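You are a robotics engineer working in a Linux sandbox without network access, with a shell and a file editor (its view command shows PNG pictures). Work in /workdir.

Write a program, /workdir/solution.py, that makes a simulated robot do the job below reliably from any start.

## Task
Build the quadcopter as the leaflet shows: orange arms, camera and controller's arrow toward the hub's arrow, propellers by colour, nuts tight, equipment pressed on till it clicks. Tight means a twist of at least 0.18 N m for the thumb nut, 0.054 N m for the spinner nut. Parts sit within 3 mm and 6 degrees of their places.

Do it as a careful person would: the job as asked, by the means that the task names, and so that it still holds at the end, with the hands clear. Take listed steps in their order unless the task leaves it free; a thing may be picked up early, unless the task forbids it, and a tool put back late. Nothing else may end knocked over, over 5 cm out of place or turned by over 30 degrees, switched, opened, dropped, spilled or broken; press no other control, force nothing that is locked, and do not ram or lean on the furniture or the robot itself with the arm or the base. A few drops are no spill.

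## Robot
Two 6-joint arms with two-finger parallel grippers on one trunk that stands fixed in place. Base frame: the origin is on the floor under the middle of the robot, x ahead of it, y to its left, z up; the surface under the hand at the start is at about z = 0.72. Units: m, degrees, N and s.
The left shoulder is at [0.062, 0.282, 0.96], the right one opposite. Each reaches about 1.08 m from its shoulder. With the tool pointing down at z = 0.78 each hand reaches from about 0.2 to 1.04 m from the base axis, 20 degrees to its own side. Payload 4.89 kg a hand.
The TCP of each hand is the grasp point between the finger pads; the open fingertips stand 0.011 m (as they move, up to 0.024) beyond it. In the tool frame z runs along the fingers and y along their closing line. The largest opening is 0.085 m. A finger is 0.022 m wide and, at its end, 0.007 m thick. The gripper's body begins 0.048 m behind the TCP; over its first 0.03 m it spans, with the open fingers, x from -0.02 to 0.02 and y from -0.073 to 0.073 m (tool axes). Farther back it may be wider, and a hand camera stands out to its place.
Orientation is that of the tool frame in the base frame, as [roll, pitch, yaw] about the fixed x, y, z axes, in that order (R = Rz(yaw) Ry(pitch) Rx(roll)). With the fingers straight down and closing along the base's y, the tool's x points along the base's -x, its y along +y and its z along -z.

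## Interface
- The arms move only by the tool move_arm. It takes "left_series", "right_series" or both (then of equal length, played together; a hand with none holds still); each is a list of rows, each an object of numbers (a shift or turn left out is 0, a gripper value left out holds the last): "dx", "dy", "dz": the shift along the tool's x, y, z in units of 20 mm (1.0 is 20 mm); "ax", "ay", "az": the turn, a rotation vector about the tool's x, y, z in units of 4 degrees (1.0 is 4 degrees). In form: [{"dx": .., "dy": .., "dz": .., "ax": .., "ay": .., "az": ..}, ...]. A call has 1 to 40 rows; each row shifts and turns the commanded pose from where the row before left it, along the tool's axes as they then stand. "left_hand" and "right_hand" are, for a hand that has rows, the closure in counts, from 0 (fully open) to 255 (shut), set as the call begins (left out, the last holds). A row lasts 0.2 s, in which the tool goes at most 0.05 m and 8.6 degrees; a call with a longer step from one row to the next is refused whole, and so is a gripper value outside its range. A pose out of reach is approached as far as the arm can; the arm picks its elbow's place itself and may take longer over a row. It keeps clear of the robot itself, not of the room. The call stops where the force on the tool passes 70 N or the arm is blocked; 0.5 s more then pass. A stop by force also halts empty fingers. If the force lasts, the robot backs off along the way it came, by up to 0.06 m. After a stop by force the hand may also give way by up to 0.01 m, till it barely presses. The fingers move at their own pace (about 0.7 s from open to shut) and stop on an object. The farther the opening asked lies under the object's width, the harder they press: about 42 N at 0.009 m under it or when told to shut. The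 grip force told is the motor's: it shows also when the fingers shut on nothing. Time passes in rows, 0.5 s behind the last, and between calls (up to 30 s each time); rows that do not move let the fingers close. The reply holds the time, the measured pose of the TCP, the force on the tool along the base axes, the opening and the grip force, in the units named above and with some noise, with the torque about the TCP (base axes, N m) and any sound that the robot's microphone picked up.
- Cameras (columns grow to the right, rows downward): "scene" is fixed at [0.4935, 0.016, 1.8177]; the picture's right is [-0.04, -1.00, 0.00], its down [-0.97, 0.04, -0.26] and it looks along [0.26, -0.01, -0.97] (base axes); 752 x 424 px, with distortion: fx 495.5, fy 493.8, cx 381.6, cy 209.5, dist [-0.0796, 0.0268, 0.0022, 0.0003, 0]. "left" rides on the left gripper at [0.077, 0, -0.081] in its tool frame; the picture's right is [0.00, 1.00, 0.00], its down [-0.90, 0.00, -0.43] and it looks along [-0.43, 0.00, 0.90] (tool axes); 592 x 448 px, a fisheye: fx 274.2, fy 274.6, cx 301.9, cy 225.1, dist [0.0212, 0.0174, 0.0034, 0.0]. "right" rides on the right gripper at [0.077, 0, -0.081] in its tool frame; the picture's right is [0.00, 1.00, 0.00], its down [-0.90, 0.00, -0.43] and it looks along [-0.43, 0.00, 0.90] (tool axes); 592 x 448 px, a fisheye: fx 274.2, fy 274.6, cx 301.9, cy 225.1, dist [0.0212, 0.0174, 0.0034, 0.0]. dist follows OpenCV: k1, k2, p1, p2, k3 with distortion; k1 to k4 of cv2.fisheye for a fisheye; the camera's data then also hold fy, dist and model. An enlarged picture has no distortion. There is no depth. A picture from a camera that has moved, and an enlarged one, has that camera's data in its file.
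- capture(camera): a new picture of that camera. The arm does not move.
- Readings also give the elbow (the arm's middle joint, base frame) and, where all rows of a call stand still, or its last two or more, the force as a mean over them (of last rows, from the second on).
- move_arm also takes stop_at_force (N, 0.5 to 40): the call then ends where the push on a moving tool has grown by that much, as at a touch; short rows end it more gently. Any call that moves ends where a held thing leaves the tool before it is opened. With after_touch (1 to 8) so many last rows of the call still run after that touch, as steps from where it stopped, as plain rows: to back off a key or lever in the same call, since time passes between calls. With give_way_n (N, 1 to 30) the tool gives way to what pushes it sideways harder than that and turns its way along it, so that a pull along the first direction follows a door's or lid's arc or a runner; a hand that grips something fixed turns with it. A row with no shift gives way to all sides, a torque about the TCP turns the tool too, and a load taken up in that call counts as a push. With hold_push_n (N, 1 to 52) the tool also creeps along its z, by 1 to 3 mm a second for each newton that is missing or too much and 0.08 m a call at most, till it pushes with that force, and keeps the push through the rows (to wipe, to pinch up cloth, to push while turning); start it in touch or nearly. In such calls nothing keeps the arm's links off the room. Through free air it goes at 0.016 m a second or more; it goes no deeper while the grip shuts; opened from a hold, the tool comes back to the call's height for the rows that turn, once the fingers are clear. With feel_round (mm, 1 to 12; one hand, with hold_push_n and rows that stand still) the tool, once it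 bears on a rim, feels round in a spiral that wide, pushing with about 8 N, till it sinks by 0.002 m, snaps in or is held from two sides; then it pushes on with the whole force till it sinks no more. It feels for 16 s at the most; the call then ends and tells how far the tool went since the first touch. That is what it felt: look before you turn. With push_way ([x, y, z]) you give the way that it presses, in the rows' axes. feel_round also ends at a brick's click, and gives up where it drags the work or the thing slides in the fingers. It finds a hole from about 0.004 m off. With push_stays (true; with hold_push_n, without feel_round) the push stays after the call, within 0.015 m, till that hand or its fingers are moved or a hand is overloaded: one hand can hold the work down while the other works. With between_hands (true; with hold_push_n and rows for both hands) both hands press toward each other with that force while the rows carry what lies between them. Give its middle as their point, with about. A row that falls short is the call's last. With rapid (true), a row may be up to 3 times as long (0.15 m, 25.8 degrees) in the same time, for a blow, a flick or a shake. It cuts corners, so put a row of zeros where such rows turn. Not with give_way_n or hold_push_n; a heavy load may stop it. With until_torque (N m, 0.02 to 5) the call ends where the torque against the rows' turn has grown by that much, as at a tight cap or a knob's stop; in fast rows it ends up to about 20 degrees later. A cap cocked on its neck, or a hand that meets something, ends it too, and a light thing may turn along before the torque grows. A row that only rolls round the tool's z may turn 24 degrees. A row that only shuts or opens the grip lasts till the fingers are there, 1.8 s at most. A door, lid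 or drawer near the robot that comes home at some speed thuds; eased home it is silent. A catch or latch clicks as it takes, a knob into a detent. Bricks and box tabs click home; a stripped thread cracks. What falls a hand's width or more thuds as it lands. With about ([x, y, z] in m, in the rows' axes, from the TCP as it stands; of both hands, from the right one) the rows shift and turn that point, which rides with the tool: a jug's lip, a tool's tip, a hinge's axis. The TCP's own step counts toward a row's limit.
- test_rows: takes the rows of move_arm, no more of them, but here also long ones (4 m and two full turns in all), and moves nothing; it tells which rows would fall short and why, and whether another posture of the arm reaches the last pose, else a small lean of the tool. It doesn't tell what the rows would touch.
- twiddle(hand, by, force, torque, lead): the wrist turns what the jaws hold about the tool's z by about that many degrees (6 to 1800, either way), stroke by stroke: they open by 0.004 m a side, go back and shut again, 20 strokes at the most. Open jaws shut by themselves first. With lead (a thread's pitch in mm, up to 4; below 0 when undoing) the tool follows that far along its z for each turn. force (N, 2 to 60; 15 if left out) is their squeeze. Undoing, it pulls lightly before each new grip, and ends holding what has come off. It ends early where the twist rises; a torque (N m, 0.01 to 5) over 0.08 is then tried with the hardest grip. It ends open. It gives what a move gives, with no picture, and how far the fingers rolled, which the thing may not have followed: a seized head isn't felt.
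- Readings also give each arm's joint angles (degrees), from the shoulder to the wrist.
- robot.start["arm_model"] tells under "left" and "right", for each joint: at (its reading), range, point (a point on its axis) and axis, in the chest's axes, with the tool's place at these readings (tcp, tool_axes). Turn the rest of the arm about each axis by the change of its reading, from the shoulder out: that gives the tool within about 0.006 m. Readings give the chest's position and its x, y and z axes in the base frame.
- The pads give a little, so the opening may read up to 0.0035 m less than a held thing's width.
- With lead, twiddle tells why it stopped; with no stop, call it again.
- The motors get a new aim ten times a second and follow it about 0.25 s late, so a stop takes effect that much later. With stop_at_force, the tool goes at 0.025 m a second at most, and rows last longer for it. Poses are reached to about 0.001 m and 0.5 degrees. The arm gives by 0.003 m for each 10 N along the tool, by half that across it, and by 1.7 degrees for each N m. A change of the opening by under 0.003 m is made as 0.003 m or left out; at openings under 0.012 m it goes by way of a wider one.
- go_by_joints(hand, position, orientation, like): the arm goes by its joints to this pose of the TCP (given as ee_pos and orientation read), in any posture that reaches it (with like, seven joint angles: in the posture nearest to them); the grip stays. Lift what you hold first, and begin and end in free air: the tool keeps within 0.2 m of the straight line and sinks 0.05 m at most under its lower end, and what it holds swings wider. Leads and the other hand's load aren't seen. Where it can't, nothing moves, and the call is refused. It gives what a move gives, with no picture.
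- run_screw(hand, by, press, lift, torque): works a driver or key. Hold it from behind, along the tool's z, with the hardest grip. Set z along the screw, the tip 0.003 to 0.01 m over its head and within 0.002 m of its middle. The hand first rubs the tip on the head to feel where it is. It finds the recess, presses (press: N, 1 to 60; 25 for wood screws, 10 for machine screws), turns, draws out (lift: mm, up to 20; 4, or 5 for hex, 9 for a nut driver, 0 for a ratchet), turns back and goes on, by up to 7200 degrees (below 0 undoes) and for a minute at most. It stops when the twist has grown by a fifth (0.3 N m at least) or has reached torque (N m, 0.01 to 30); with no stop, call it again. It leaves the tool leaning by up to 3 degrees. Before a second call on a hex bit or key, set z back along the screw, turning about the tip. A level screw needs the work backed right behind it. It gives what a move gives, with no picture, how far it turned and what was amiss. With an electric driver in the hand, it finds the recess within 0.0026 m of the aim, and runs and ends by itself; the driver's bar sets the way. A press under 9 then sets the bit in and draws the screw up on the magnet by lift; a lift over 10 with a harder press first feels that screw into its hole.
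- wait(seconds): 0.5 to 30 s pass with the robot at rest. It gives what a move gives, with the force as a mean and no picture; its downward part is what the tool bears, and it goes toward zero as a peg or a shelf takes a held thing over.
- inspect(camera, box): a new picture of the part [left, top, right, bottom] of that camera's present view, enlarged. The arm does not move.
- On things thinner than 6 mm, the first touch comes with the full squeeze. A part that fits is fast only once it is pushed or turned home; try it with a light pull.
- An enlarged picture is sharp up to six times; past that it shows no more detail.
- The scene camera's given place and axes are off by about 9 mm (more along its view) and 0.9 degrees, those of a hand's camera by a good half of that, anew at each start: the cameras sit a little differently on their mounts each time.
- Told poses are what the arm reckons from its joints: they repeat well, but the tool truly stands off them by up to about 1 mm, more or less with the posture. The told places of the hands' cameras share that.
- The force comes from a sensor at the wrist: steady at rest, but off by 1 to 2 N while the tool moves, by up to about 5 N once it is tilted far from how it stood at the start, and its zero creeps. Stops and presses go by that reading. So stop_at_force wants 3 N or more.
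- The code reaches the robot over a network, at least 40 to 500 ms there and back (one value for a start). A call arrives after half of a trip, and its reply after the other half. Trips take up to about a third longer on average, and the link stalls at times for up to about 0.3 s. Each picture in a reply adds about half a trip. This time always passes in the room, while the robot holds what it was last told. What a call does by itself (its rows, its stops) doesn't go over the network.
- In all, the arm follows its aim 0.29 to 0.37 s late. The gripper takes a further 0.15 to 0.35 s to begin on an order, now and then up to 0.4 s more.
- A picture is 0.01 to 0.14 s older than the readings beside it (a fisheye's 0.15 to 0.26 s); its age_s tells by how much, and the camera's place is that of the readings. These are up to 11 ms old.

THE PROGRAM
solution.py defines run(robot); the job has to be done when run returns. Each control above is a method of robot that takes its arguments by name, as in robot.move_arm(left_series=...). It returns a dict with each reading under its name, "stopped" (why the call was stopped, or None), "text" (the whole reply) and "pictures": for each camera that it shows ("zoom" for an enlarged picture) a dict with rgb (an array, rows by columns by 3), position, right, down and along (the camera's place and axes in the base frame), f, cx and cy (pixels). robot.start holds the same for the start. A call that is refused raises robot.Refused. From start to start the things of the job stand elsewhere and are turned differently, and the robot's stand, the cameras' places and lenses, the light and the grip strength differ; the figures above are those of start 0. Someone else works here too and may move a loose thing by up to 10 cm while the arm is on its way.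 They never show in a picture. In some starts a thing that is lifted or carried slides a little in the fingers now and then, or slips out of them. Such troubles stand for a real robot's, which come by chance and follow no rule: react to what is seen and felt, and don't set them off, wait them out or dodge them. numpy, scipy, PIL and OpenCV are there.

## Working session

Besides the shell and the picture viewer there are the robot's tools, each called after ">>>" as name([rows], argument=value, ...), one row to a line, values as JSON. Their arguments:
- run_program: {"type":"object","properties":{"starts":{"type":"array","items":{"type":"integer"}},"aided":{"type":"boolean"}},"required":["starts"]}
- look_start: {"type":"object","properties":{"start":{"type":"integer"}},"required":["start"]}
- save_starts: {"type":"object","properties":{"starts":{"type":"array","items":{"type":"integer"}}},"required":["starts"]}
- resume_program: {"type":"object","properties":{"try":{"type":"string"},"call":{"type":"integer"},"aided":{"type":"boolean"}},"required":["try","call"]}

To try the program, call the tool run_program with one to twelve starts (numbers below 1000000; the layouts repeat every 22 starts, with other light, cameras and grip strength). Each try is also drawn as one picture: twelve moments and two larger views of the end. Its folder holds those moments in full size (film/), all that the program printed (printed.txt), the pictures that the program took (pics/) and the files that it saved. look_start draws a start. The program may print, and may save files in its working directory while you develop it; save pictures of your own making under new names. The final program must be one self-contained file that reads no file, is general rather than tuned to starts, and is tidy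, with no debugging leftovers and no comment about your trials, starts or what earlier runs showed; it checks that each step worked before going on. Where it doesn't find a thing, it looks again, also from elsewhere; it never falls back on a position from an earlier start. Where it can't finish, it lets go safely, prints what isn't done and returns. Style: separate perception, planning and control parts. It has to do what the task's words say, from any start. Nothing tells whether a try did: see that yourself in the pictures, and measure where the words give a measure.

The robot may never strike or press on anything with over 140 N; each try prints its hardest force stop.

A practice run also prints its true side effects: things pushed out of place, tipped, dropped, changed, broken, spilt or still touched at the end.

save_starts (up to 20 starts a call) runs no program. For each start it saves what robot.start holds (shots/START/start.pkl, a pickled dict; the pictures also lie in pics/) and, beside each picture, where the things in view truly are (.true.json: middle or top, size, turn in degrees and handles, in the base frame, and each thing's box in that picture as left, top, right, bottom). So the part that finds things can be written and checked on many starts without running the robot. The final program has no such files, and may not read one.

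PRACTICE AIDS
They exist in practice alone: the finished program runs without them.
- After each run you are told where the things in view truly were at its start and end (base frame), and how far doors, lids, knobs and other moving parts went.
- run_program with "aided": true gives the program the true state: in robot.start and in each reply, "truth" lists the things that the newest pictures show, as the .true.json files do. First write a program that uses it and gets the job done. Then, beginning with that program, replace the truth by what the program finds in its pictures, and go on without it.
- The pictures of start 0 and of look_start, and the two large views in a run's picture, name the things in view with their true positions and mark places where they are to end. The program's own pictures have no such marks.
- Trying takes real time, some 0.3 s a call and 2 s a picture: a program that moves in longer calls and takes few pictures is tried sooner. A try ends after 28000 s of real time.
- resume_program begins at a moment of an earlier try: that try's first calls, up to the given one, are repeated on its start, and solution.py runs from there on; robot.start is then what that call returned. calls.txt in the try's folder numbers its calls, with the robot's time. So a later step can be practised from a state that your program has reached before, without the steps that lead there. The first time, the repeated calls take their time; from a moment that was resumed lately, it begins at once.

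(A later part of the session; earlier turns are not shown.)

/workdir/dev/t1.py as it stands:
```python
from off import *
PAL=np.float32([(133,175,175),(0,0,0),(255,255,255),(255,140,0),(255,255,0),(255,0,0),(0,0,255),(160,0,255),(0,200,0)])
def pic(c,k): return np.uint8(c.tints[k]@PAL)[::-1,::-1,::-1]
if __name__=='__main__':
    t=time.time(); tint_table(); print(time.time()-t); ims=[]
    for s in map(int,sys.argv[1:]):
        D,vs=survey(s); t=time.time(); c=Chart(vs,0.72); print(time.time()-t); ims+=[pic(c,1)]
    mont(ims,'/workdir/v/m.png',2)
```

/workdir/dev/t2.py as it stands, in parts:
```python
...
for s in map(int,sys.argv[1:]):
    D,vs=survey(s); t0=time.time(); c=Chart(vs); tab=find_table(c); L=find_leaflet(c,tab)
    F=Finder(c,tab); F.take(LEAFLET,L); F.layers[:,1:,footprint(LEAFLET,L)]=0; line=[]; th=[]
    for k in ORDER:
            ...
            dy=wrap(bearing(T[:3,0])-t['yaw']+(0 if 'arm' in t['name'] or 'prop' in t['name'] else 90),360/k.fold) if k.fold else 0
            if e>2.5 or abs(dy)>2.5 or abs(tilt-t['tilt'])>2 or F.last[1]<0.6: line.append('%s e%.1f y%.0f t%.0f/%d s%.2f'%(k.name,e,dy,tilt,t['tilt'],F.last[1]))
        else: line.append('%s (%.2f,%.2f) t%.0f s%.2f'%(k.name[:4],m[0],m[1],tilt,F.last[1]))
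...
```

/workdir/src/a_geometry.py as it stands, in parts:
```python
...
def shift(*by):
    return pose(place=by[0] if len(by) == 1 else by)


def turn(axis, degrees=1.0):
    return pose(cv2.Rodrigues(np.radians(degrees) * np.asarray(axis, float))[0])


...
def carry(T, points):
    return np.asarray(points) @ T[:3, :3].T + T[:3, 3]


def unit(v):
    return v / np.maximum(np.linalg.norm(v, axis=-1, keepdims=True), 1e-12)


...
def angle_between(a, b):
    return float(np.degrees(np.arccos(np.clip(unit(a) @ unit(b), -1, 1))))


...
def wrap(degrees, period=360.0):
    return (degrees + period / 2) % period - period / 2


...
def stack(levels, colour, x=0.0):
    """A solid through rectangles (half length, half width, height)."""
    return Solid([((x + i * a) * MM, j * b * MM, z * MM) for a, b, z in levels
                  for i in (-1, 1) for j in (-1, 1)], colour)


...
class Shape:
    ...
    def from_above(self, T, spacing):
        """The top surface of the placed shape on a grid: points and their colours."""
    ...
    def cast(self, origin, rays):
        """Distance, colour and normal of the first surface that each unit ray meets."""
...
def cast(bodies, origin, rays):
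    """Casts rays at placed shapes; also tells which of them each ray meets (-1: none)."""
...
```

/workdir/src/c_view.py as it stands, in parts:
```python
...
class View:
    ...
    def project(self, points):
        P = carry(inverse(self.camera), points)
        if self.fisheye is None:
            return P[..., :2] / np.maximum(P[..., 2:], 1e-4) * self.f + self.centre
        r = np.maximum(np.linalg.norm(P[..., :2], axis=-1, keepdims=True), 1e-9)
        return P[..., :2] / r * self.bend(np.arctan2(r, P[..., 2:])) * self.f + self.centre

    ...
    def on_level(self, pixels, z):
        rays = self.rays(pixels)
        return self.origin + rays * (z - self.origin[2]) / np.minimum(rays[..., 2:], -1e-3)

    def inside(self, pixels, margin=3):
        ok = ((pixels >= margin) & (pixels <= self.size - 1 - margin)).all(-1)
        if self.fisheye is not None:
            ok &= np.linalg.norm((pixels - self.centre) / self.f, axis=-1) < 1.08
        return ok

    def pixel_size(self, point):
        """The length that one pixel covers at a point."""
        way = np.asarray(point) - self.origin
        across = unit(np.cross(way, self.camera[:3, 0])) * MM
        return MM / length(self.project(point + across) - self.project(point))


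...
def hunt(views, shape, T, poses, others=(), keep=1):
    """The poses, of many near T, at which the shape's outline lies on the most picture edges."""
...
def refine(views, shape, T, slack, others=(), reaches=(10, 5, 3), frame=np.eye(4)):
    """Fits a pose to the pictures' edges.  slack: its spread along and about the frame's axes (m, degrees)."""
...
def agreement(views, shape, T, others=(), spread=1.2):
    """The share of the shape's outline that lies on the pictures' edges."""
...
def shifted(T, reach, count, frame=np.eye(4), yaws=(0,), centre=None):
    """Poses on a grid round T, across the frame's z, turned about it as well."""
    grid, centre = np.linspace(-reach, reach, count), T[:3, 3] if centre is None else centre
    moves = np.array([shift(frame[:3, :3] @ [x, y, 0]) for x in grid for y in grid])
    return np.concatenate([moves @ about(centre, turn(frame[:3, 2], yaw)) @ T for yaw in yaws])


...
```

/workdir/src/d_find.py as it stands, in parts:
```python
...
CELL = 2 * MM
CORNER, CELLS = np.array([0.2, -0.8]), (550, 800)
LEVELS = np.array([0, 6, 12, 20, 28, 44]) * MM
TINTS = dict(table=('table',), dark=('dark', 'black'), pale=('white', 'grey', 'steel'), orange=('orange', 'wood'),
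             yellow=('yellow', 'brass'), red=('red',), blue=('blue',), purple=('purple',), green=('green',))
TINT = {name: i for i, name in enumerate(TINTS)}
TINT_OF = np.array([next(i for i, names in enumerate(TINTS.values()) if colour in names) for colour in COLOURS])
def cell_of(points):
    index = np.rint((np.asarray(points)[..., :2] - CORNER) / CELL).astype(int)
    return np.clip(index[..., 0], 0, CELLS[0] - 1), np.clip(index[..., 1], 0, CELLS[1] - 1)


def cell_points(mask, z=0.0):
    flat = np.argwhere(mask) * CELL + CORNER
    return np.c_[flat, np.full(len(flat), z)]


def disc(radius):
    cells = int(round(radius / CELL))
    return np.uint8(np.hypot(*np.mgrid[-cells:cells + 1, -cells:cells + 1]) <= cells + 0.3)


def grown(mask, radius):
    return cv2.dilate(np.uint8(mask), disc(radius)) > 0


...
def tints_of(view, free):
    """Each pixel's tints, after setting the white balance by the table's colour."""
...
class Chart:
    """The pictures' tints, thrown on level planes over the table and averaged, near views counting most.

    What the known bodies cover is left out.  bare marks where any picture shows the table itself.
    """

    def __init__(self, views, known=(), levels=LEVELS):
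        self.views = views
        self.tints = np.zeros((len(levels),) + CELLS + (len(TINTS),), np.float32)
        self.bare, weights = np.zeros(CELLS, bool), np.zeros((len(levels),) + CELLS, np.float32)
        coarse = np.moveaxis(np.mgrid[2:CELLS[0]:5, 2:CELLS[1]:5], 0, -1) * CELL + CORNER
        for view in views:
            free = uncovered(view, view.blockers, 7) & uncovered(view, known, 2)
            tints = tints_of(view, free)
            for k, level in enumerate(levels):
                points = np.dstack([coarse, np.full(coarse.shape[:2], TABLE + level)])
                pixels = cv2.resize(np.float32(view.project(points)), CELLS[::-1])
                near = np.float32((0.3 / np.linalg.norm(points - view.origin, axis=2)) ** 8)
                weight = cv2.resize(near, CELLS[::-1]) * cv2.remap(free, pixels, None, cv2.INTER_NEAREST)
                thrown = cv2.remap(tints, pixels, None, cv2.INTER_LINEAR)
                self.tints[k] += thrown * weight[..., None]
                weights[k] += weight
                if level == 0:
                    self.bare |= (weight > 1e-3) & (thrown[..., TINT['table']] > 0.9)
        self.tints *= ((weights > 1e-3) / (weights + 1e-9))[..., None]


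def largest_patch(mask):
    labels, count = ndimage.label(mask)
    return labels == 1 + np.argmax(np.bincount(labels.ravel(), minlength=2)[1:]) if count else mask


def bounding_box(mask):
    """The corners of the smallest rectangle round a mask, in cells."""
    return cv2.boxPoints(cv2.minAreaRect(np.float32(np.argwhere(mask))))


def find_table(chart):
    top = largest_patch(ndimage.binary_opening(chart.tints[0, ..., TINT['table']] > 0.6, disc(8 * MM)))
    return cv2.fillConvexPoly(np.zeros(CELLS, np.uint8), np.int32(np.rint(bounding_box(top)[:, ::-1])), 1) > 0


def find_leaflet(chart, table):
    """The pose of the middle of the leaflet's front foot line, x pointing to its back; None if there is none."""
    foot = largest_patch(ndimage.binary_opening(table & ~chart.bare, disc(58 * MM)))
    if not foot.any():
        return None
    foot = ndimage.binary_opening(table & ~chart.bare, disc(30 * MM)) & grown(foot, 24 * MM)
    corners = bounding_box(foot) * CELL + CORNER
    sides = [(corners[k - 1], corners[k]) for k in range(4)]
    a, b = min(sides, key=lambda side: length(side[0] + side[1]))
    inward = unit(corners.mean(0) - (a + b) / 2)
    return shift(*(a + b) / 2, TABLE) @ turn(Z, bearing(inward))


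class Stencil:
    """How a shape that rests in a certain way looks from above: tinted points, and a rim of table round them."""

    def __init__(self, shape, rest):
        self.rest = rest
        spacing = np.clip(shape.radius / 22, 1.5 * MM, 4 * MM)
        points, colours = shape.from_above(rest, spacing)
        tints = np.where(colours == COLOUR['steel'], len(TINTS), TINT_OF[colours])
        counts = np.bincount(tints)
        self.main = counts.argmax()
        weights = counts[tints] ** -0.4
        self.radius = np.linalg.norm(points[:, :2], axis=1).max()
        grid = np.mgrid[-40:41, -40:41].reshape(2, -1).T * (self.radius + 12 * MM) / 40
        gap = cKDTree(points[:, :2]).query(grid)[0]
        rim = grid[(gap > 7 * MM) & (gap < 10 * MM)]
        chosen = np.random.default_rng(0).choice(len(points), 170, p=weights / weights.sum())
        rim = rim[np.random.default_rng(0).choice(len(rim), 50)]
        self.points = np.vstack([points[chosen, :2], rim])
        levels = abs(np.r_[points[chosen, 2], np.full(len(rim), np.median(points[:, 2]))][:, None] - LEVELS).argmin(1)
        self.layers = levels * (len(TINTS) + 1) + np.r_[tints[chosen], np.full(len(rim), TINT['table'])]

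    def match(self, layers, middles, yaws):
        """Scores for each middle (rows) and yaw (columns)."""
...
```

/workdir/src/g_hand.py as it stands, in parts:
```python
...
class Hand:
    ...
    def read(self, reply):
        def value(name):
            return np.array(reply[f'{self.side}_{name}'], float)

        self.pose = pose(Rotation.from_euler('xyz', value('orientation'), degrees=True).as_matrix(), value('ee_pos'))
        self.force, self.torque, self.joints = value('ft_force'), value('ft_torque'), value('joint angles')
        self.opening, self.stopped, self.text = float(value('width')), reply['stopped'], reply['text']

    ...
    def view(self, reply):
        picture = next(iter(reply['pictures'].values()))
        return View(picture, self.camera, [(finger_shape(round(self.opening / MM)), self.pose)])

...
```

View /workdir/v/m.png

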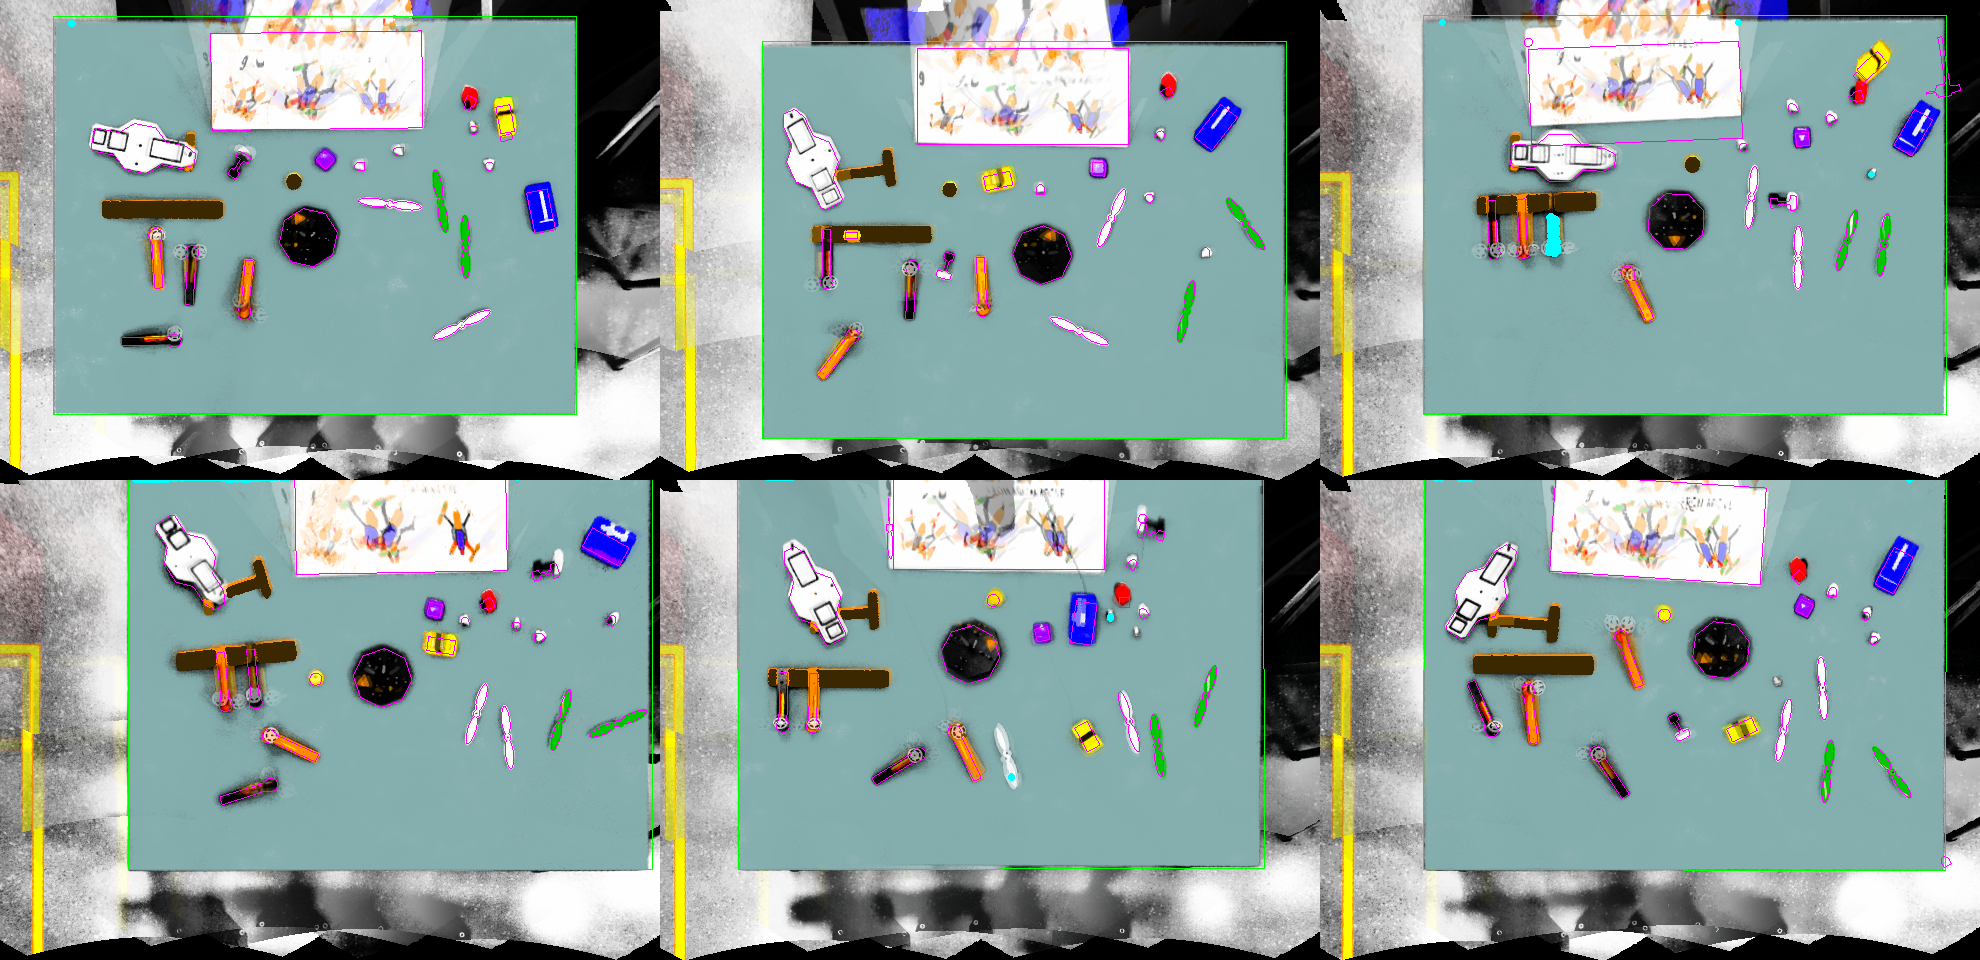

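```bash
cd /workdir; python - <<'E'
p='/workdir/src/d_find.py'; s=open(p).read()
s=s[:s.index("def find_table(chart):")]
s=s.replace('''def bounding_box(mask):
    """The corners of the smallest rectangle round a mask, in cells."""
    return cv2.boxPoints(cv2.minAreaRect(np.float32(np.argwhere(mask))))


''','')
s+='''def find_table(chart):
    top = largest_patch(ndimage.binary_opening(chart.tints[0, ..., TINT['table']] > 0.6, disc(8 * MM)))
    corners = cv2.boxPoints(cv2.minAreaRect(np.float32(np.argwhere(top)[:, ::-1])))
    return ~grown(cv2.fillConvexPoly(np.zeros(CELLS, np.uint8), np.int32(np.rint(corners)), 1) == 0, 4 * MM)


def mean_under(layers, layer, points, middles, yaws):
    """The mean of some layers under a pattern of points, for each middle (rows) and yaw (columns)."""
    rows, columns = cell_of(middles)
    means = []
    for yaw in yaws:
        steps = np.rint(points @ turn(Z, yaw)[:2, :2].T / CELL).astype(int)
        offsets = (layer * CELLS[0] + steps[:, 0]) * CELLS[1] + steps[:, 1]
        means.append(layers.take((rows * CELLS[1] + columns)[:, None] + offsets, mode='clip').mean(1))
    return np.stack(means, 1)


def find_leaflet(chart, table):
    """The pose of the middle of the leaflet's front foot line, x pointing to its back; None if there is none."""
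    foot = cell_points(largest_patch(ndimage.binary_opening(table & ~chart.bare, disc(58 * MM))))
    if not len(foot):
        return None
    half = LEAFLET.points[:, 1].max()
    front, side = np.linspace(-half, half, 40), np.linspace(0.01, 0.1, 8)

    def border(out):
        return np.r_[[(-out, y) for y in front], [(x, s * (half + out)) for x in side for s in (-1, 1)]]

    middles = np.mgrid[-0.03:0.1:CELL, -0.06:0.06:CELL, :1].reshape(3, -1).T + [foot[:, 0].min(), foot[:, 1].mean(), TABLE]
    yaws, bare = np.arange(-25, 25.5, 1.0), cv2.GaussianBlur(np.float32(chart.bare), (0, 0), 2)
    scores = mean_under(bare, 0, border(4 * MM), middles, yaws) - mean_under(bare, 0, border(-4 * MM), middles, yaws)
    i, j = np.unravel_index(scores.argmax(), scores.shape)
    return shift(middles[i]) @ turn(Z, yaws[j])


class Stencil:
    """How a shape that rests in a certain way looks from above: tinted points, and a rim of table round them."""

    def __init__(self, shape, rest):
        points, colours = shape.from_above(rest, np.clip(shape.radius / 22, 1.5 * MM, 4 * MM))
        tints = np.where(colours == COLOUR['steel'], len(TINTS), TINT_OF[colours])
        counts, draw = np.bincount(tints), np.random.default_rng(0).choice
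        self.rest, self.main, self.radius = rest, counts.argmax(), np.linalg.norm(points[:, :2], axis=1).max()
        grid = np.mgrid[-40:41, -40:41].reshape(2, -1).T * (self.radius + 12 * MM) / 40
        self.rim = draw(grid[abs(cKDTree(points[:, :2]).query(grid)[0] - 7 * MM) < 2 * MM], 50)
        chosen = draw(len(points), 170, p=counts[tints] ** -0.3 / (counts[tints] ** -0.3).sum())
        self.points = points[chosen, :2]
        self.layer = abs(points[chosen, 2:] - LEVELS).argmin(1) * (len(TINTS) + 1) + tints[chosen]


@functools.cache
def stencils(kind):
    return [Stencil(kind.shape, rest) for rest in (*kind.propped, *kind.rests)]


def tilt_of(T):
    return angle_between(T[:3, 2], Z)


def is_usual(kind, T):
    """Whether a part lies as it is likely to: upright, or, if it is round and tall, on its side."""
    return tilt_of(T) < 15 or (not kind.fold and np.ptp(kind.shape.points[:, 2]) > 15 * MM and tilt_of(T) < 120)


def slack_of(kind, across=3 * MM, yaw=4.0):
    """How far a fit may stray: parts that lean on a batten or holder are free in height and tilt as well."""
    return (across, across, 2 * MM, 2.5, 2.5, yaw) if kind.propped else (across, across, 0.4 * MM, 0.4, 0.4, yaw)


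def nearest_views(views, point, count=3):
    """The views that show a point largest."""
    def shows(view):
        way = unit(point - view.origin)[None]
        return view.inside(view.project(point), 12) and cast(view.blockers, view.origin, way)[3][0] < 0

    return sorted(filter(shows, views), key=lambda view: view.pixel_size(point))[:count]


def footprint(shape, T):
    covered = np.zeros(CELLS, bool)
    covered[cell_of(shape.from_above(T, CELL)[0])] = True
    return covered


class Finder:
    """Finds things in a chart one after another; each takes the cells that it covers."""

    def __init__(self, chart, table):
        self.views, self.area, self.found = chart.views, table.copy(), []
        steel = chart.tints[..., TINT['pale']] + 0.7 * chart.tints[..., TINT['dark']]
        self.layers = np.moveaxis(np.concatenate([chart.tints, steel[..., None]], -1), -1, 1).copy()
        self.layers *= np.where(table, 1, 0.4).astype(np.float32)
        self.bare = np.maximum(chart.tints[1, ..., TINT['table']], 0.9 * chart.bare)

    def guesses(self, kind):
        """Scored poses: the best of each way to rest, and the best that faces another way."""
        for stencil in stencils(kind):
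            likely = grown(self.layers[1:, stencil.main].max(0) > 0.35, 4 * MM) & self.area
            stride = 1 if stencil.radius < 20 * MM else 2
            likely[np.arange(CELLS[0]) % stride > 0] = likely[:, np.arange(CELLS[1]) % stride > 0] = False
            middles = cell_points(likely, TABLE)
            yaws = np.arange(0, 360, min(np.degrees(2 * stride * CELL / stencil.radius), 15))
            yaws = yaws if kind.fold or 15 < tilt_of(stencil.rest) < 165 else yaws[:1]
            if len(middles):
                rim = mean_under(self.bare, 0, stencil.rim, middles, yaws)
                scores = mean_under(self.layers, stencil.layer, stencil.points, middles, yaws)
                scores *= (0.3 + 0.7 * rim if stencil.radius > 40 * MM else rim) * (1 if is_usual(kind, stencil.rest) else 0.8)
                for _ in yaws[:2]:
                    i, j = np.unravel_index(scores.argmax(), scores.shape)
                    yield scores[i, j], shift(middles[i]) @ turn(Z, yaws[j]) @ stencil.rest
                    scores[:, abs(wrap(yaws - yaws[j], 360 / max(kind.fold, 1))) < 30] = -1

    def find(self, kind, least=0.25):
        guesses = sorted(self.guesses(kind), key=lambda guess: -guess[0])
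        fits = []
        for score, T in guesses[:3]:
            if score > max(least, 0.88 * guesses[0][0]):
                views = nearest_views(self.views, carry(T, kind.shape.middle))
                T = hunt(views, kind.shape, T, shifted(T, 8 * MM, 11), self.found)[0]
                T = refine(views, kind.shape, T, slack_of(kind, 2 * MM, 5.0), self.found, (4, 3, 2))
                fits.append((score * (0.5 + agreement(views, kind.shape, T, self.found)), score, T))
        if not fits:
            return None
        self.last = max(fits, key=lambda fit: fit[0])[:2]
        return self.take(kind.shape, max(fits, key=lambda fit: fit[0])[2])

    def take(self, shape, T):
        covered = footprint(shape, T)
        self.area &= ~grown(covered, 5 * MM)
        self.layers[:, :, covered] *= 0.2
        self.bare[covered] = 0.6
        self.found.append((shape, T))
        return T


def leftovers(views, known, table):
    """The height of what stands on the table besides the known bodies: wooden rests, and anything unknown."""
    tints = Chart(views, known, LEVELS[2:3]).tints[0]
    wood = tints[..., TINT['orange']] + tints[..., TINT['yellow']] > 0.5
    wood = ndimage.binary_opening(wood & table, disc(2 * MM))
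    other = (tints[..., 1:].sum(2) > 0.7) & ~grown(wood, 8 * MM) & ~grown(~table, 16 * MM)
    broad = grown(ndimage.binary_opening(wood, disc(14 * MM)), 40 * MM)
    return np.maximum(wood * np.where(broad, 19 * MM, 12 * MM), ndimage.binary_opening(other, disc(6 * MM)) * 30 * MM)
'''
open(p,'w').write(s)
E
cd dev; sed -i "s/ F.layers\[:,1:,footprint(LEAFLET,L)\]=0;//; s/e>2.5 or abs(dy)>2.5 or abs(tilt-t\['tilt'\])>2 or F.last\[1\]<0.6/e>3 or abs(dy)>4 or abs(tilt-t['tilt'])>2 or F.last[1]<0.45/" t2.py; python t2.py 5 9 13 18 0 1 8 10 11 12 15
```

```text
5 t21 [ 0.96  -0.002] 1.0 orange arm e1.4 y0 t11/11 s0.42; black arm e451.1 y89 t0/11 s0.72; orange arm e1.1 y-1 t11/11 s0.43; black arm e755.4 y-82 t0/11 s0.71; controller e0.6 y8 t0/0 s0.69; mast e218.4 y0 t0/83 s0.89; thumb nut e436.9 y0 t90/0 s0.67; camera e1.7 y-10 t0/0 s0.61; spin (0.89,-0.08) t90 s0.82; spin (0.92,-0.16) t90 s0.81; spin (0.89,-0.34) t90 s0.80; spin (0.96,-0.31) t0 s0.73
9 t14 [ 0.932 -0.083] -1.0 top deck e1.8 y-0 t6/9 s0.66; black arm e700.0 y81 t0/11 s0.70; orange arm e1.4 y-0 t11/11 s0.43; controller e0.7 y7 t0/0 s0.46; mast e537.4 y0 t0/83 s0.90; camera e1.8 y-11 t0/0 s0.61; spin (0.72,-0.45) t90 s0.83; spin (0.82,-0.34) t90 s0.81; spin (0.84,-0.12) t90 s0.81; spin (0.67,0.08) t90 s0.75
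13 t17 [0.978 0.008] 3.0 orange arm e1.5 y-0 t12/11 s0.39; black arm e746.2 y-115 t0/11 s0.71; orange arm e51.0 y-75 t1/0 s0.34; black arm e653.8 y-114 t0/11 s0.69; battery e0.8 y-26 t0/0 s0.39; mast e256.4 y0 t0/83 s0.94; camera e5.8 y-26 t0/0 s0.73; spin (0.98,-0.38) t90 s0.80; spin (0.93,-0.21) t0 s0.79; spin (1.00,-0.31) t90 s0.83; spin (0.81,-0.31) t90 s0.75
18 t15 [ 1.034 -0.168] 1.0 top deck e11.3 y2 t3/5 s0.50; canopy e43.7 y3 t90/0 s0.63; orange arm e1.8 y-0 t12/11 s0.42; black arm e736.4 y-100 t0/0 s0.71; orange arm e162.1 y-77 t1/0 s0.38; black arm e384.3 y-100 t0/0 s0.66; controller e1.3 y-83 t0/0 s0.66; mast e365.2 y0 t0/83 s0.97; camera e4.8 y-24 t0/0 s0.69; spin (0.94,-0.29) t90 s0.79; spin (0.91,-0.44) t90 s0.80; spin (0.94,-0.59) t90 s0.74; spin (0.93,-0.39) t90 s0.72
0 t15 [ 1.042 -0.03 ] -2.0 top deck e3.1 y-0 t1/0 s0.58; canopy e8.0 y1 t0/0 s0.55; orange arm e0.7 y0 t0/0 s0.44; black arm e725.9 y-116 t1/11 s0.71; orange arm e1.6 y0 t11/11 s0.42; black arm e638.7 y60 t0/11 s0.67; green propeller e11.4 y-0 t0/0 s0.84; green propeller e10.7 y-0 t0/0 s0.84; white propeller e8.6 y3 t0/0 s0.83; white propeller e12.5 y-0 t0/0 s0.75; battery e10.0 y-4 t0/0 s0.64; controller e9.0 y105 t0/0 s0.62; mast e379.0 y0 t0/83 s0.96; thumb nut e9.1 y0 t0/0 s0.41; camera e6.0 y16 t0/0 s0.57; spin (1.05,0.10) t90 s0.78; spin (0.96,-0.33) t90 s0.76; spin (1.05,0.15) t90 s0.76; spin (1.04,0.12) t90 s0.75
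1 t15 [ 1.022 -0.031] -4.0 top deck e4.5 y-0 t6/9 s0.62; orange arm e2.6 y-2 t11/11 s0.42; orange arm e160.8 y-111 t0/11 s0.44; black arm e632.2 y-108 t0/11 s0.72; mast e309.0 y0 t0/83 s0.93; camera e17.0 y-67 t90/0 s0.65; spin (1.00,-0.39) t90 s0.86; spin (0.90,-0.47) t0 s0.79; spin (0.71,-0.09) t90 s0.80; spin (0.95,-0.45) t90 s0.70
8 t16 [0.986 0.056] 0.0 orange arm e0.3 y-0 t0/0 s0.42; orange arm e0.9 y-0 t1/0 s0.39; black arm e764.6 y-85 t1/0 s0.70; controller e1.7 y-88 t0/0 s0.55; mast e132.6 y0 t0/83 s0.94; camera e1.4 y-5 t0/0 s0.65; spin (0.88,-0.38) t90 s0.83; spin (0.88,-0.16) t90 s0.78; spin (0.95,-0.06) t90 s0.77; spin (1.16,0.44) t0 s0.76
10 t15 [ 0.934 -0.038] -1.0 orange arm e0.7 y0 t11/11 s0.43; black arm e821.0 y68 t0/11 s0.70; orange arm e2.0 y0 t1/0 s0.37; black arm e393.6 y-84 t1/0 s0.67; battery e1.0 y-4 t0/0 s0.66; mast e808.4 y0 t0/83 s0.92; thumb nut e1.6 y0 t0/0 s0.43; camera e2.7 y14 t0/0 s0.76; spin (0.78,-0.35) t0 s0.89; spin (0.87,-0.21) t90 s0.81; spin (0.87,-0.46) t90 s0.81; spin (0.88,-0.17) t0 s0.76
11 t14 [ 0.994 -0.008] 0.0 top deck e6.2 y-0 t5/4 s0.61; canopy e3.8 y-3 t0/0 s0.60; black arm e743.8 y-69 t0/11 s0.72; orange arm e1.2 y-1 t11/11 s0.42; black arm e372.5 y-84 t0/0 s0.68; mast e151.3 y0 t0/83 s0.95; camera e0.9 y-9 t0/0 s0.67; spin (0.90,-0.42) t90 s0.87; spin (0.84,-0.16) t90 s0.84; spin (0.89,-0.10) t0 s0.82; spin (0.94,-0.11) t90 s0.72
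12 t14 [ 1.038 -0.088] 0.0 top deck e3.8 y0 t1/2 s0.58; black arm e672.0 y-177 t0/11 s0.70; black arm e467.2 y-91 t0/11 s0.70; controller e0.9 y6 t0/0 s0.62; mast e132.2 y0 t0/83 s0.96; camera e10.1 y98 t90/0 s0.63; spin (0.92,-0.38) t90 s0.78; spin (0.92,-0.44) t90 s0.75; spin (1.02,-0.16) t0 s0.78; spin (1.04,-0.08) t90 s0.74
15 t16 [ 1.038 -0.155] -1.0 top deck e13.7 y-0 t2/0 s0.48; canopy e19.5 y-1 t0/0 s0.61; orange arm e1.1 y1 t12/11 s0.38; black arm e615.0 y-176 t0/11 s0.72; orange arm e187.5 y-64 t1/0 s0.38; black arm e405.9 y91 t1/0 s0.70; battery e3.8 y-20 t0/0 s0.52; controller e0.8 y4 t0/0 s0.64; mast e385.4 y0 t0/83 s0.95; thumb nut e496.7 y0 t90/0 s0.57; camera e13.2 y-130 t90/0 s0.64; spin (0.88,-0.30) t90 s0.77; spin (0.91,-0.58) t90 s0.74; spin (1.04,0.02) t90 s0.74; spin (1.04,-0.01) t90 s0.72
```

```bash
cd /workdir; python - <<'E'
p='/workdir/src/d_find.py'; s=open(p).read()
s=s.replace('''    What the known bodies cover is left out.  bare marks where any picture shows the table itself.
    """

    def __init__(self, views, known=(), levels=LEVELS):''','''    What the known bodies cover is left out, and the grey floor beyond the table counts for little.
    bare marks where any picture shows the table itself.
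    """

    def __init__(self, views, levels=LEVELS, known=(), table=None):''')
s=s.replace('''            tints = tints_of(view, free)
''','''            tints = tints_of(view, free)
            if table is not None:
                beyond = ~table[cell_of(view.on_level(np.mgrid[:view.size[0], :view.size[1]].T, TABLE))]
                tints[beyond, TINT['dark']:TINT['pale'] + 1] *= 0.25
''')
s=s.replace('''        self.layers *= np.where(table, 1, 0.4).astype(np.float32)
        self.bare = np.maximum(chart.tints[1, ..., TINT['table']], 0.9 * chart.bare)
''','')
s=s.replace("rim = mean_under(self.bare, 0, stencil.rim, middles, yaws)","rim = mean_under(self.layers, stencil.rim_layer, stencil.rim, middles, yaws)")
s=s.replace("scores *= (0.3 + 0.7 * rim if stencil.radius > 40 * MM else rim) * (1","scores *= (0.2 + 0.8 * rim) * (1")
s=s.replace('''        self.layers[:, :, covered] *= 0.2
        self.bare[covered] = 0.6
''','''        self.layers[:, :, covered] *= 0.2
        self.layers[:, TINT['table'], covered] = 0.7
''')
s=s.replace('''+ tints[chosen]

''','''+ tints[chosen]
        self.rim_layer = abs(np.percentile(points[:, 2], 25) - LEVELS).argmin() * (len(TINTS) + 1) + TINT['table']

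''')
s=s.replace("Chart(views, known, LEVELS[2:3])","Chart(views, LEVELS[2:3], known, table)")
s=s.replace(" & ~grown(~table, 16 * MM)"," & table")
open(p,'w').write(s)
E
cd dev; sed -i "s/c=Chart(vs); tab=find_table(c); L=find_leaflet(c,tab)/c=Chart(vs,LEVELS[:1]); tab=find_table(c); L=find_leaflet(c,tab); c=Chart(vs,LEVELS,[(LEAFLET,L)],tab)/" t2.py; python t2.py 5 9 13 18 0 1 8 10 11 12 15
```

```text
5 t15 [ 0.96  -0.002] 1.0 orange arm e1.1 y-1 t11/11 s0.41; orange arm e1.4 y0 t11/11 s0.38; thumb nut e438.6 y0 t90/0 s0.64; camera e6.5 y-51 t0/0 s0.65; spin (0.92,-0.16) t90 s0.88; spin (0.89,-0.08) t90 s0.86; spin (0.89,-0.34) t90 s0.85; spin (0.96,-0.31) t0 s0.76
9 t10 [ 0.932 -0.083] -1.0 top deck e1.9 y-0 t6/9 s0.62; orange arm e1.6 y0 t11/11 s0.42; orange arm e1.6 y0 t11/11 s0.39; controller e0.7 y92 t0/0 s0.45; thumb nut e1.3 y0 t0/0 s0.45; camera e8.1 y-52 t0/0 s0.68; spin (0.71,-0.45) t0 s0.88; spin (0.82,-0.34) t90 s0.81; spin (0.85,-0.12) t0 s0.80; spin (0.95,-0.36) t90 s0.78
13 t12 [0.978 0.008] 3.0 top deck e1.5 y-0 t1/0 s0.42; orange arm e1.5 y-0 t12/11 s0.35; black arm e1.0 y-1 t0/0 s0.42; orange arm e1.2 y-1 t1/0 s0.30; black arm e1.5 y0 t0/0 s0.35; camera e8.1 y-26 t0/0 s0.68; spin (0.98,-0.38) t90 s0.86; spin (0.93,-0.21) t0 s0.78; spin (1.00,-0.31) t90 s0.82; spin (0.87,-0.46) t0 s0.72
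18 t14 [ 1.034 -0.168] 1.0 top deck e9.3 y-176 t2/5 s0.45; orange arm e1.8 y-0 t12/11 s0.37; orange arm e171.9 y-59 t11/0 s0.34; black arm e1.8 y-0 t1/0 s0.41; camera e4.8 y-24 t0/0 s0.66; spin (0.94,-0.29) t90 s0.82; spin (0.91,-0.44) t90 s0.82; spin (0.94,-0.59) t90 s0.80; spin (0.93,-0.39) t0 s0.75
0 t12 [ 1.042 -0.03 ] -2.0 canopy e3.6 y1 t0/0 s0.49; orange arm e1.6 y0 t11/11 s0.36; green propeller e10.8 y-1 t0/0 s0.76; green propeller e10.2 y-0 t0/0 s0.82; white propeller e8.6 y3 t0/0 s0.77; battery e10.7 y-1 t0/0 s0.62; controller e8.1 y8 t0/0 s0.54; mast e8.3 y0 t83/83 s0.63; thumb nut e9.2 y0 t0/0 s0.39; camera e11.9 y71 t90/0 s0.53; spin (0.96,-0.33) t0 s0.77; spin (1.06,-0.31) t90 s0.70; spin (1.14,-0.33) t90 s0.58; spin (0.95,-0.33) t90 s0.58
1 t12 [ 1.022 -0.031] -4.0 top deck e4.5 y-0 t6/9 s0.63; orange arm e2.9 y0 t12/11 s0.35; orange arm e2.9 y-1 t11/11 s0.34; camera e6.0 y-32 t0/0 s0.58; spin (1.00,-0.39) t90 s0.85; spin (0.90,-0.47) t90 s0.84; spin (0.95,-0.45) t90 s0.77; spin (0.81,-0.28) t0 s0.73
8 t10 [0.986 0.056] 0.0 orange arm e0.8 y0 t1/0 s0.41; camera e1.0 y6 t0/0 s0.55; spin (0.88,-0.38) t0 s0.89; spin (0.88,-0.16) t90 s0.77; spin (0.95,-0.06) t90 s0.76; spin (0.80,-0.14) t0 s0.64
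10 t11 [ 0.934 -0.038] -1.0 orange arm e1.9 y0 t1/0 s0.41; orange arm e0.9 y-0 t11/11 s0.37; black arm e1.3 y1 t11/11 s0.45; controller e1.0 y90 t0/0 s0.63; thumb nut e1.6 y0 t0/0 s0.42; camera e2.7 y14 t0/0 s0.65; spin (0.78,-0.35) t0 s0.90; spin (0.87,-0.46) t90 s0.84; spin (0.87,-0.21) t90 s0.80; spin (0.88,-0.16) t0 s0.75
11 t12 [ 0.994 -0.008] 0.0 top deck e6.2 y-0 t5/4 s0.61; canopy e3.5 y-0 t0/0 s0.56; orange arm e1.2 y-1 t11/11 s0.36; black arm e0.6 y-1 t1/0 s0.39; battery e3.2 y-0 t0/0 s0.64; mast e3.1 y0 t83/83 s0.66; camera e2.2 y14 t0/0 s0.71; spin (0.90,-0.41) t90 s0.89; spin (0.84,-0.16) t90 s0.86; spin (0.88,-0.10) t90 s0.79; spin (0.86,-0.22) t0 s0.72
12 t11 [ 1.038 -0.088] 0.0 top deck e3.8 y0 t1/2 s0.53; orange arm e0.4 y-1 t10/11 s0.42; orange arm e8.8 y-3 t1/11 s0.35; black arm e1.8 y0 t11/11 s0.45; controller e1.5 y6 t179/0 s0.52; camera e1.3 y-8 t0/0 s0.70; spin (0.92,-0.38) t90 s0.85; spin (0.93,-0.44) t90 s0.81; spin (0.96,-0.30) t0 s0.77; spin (0.91,-0.22) t0 s0.76
15 t14 [ 1.038 -0.155] -1.0 top deck e3.0 y1 t0/0 s0.50; orange arm e8.1 y-2 t1/11 s0.39; orange arm e193.4 y-53 t11/0 s0.32; black arm e0.9 y0 t1/0 s0.36; camera e1.7 y-21 t0/0 s0.65; spin (0.91,-0.58) t90 s0.83; spin (0.88,-0.30) t90 s0.83; spin (1.02,-0.44) t90 s0.76; spin (0.81,-0.31) t0 s0.67
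```

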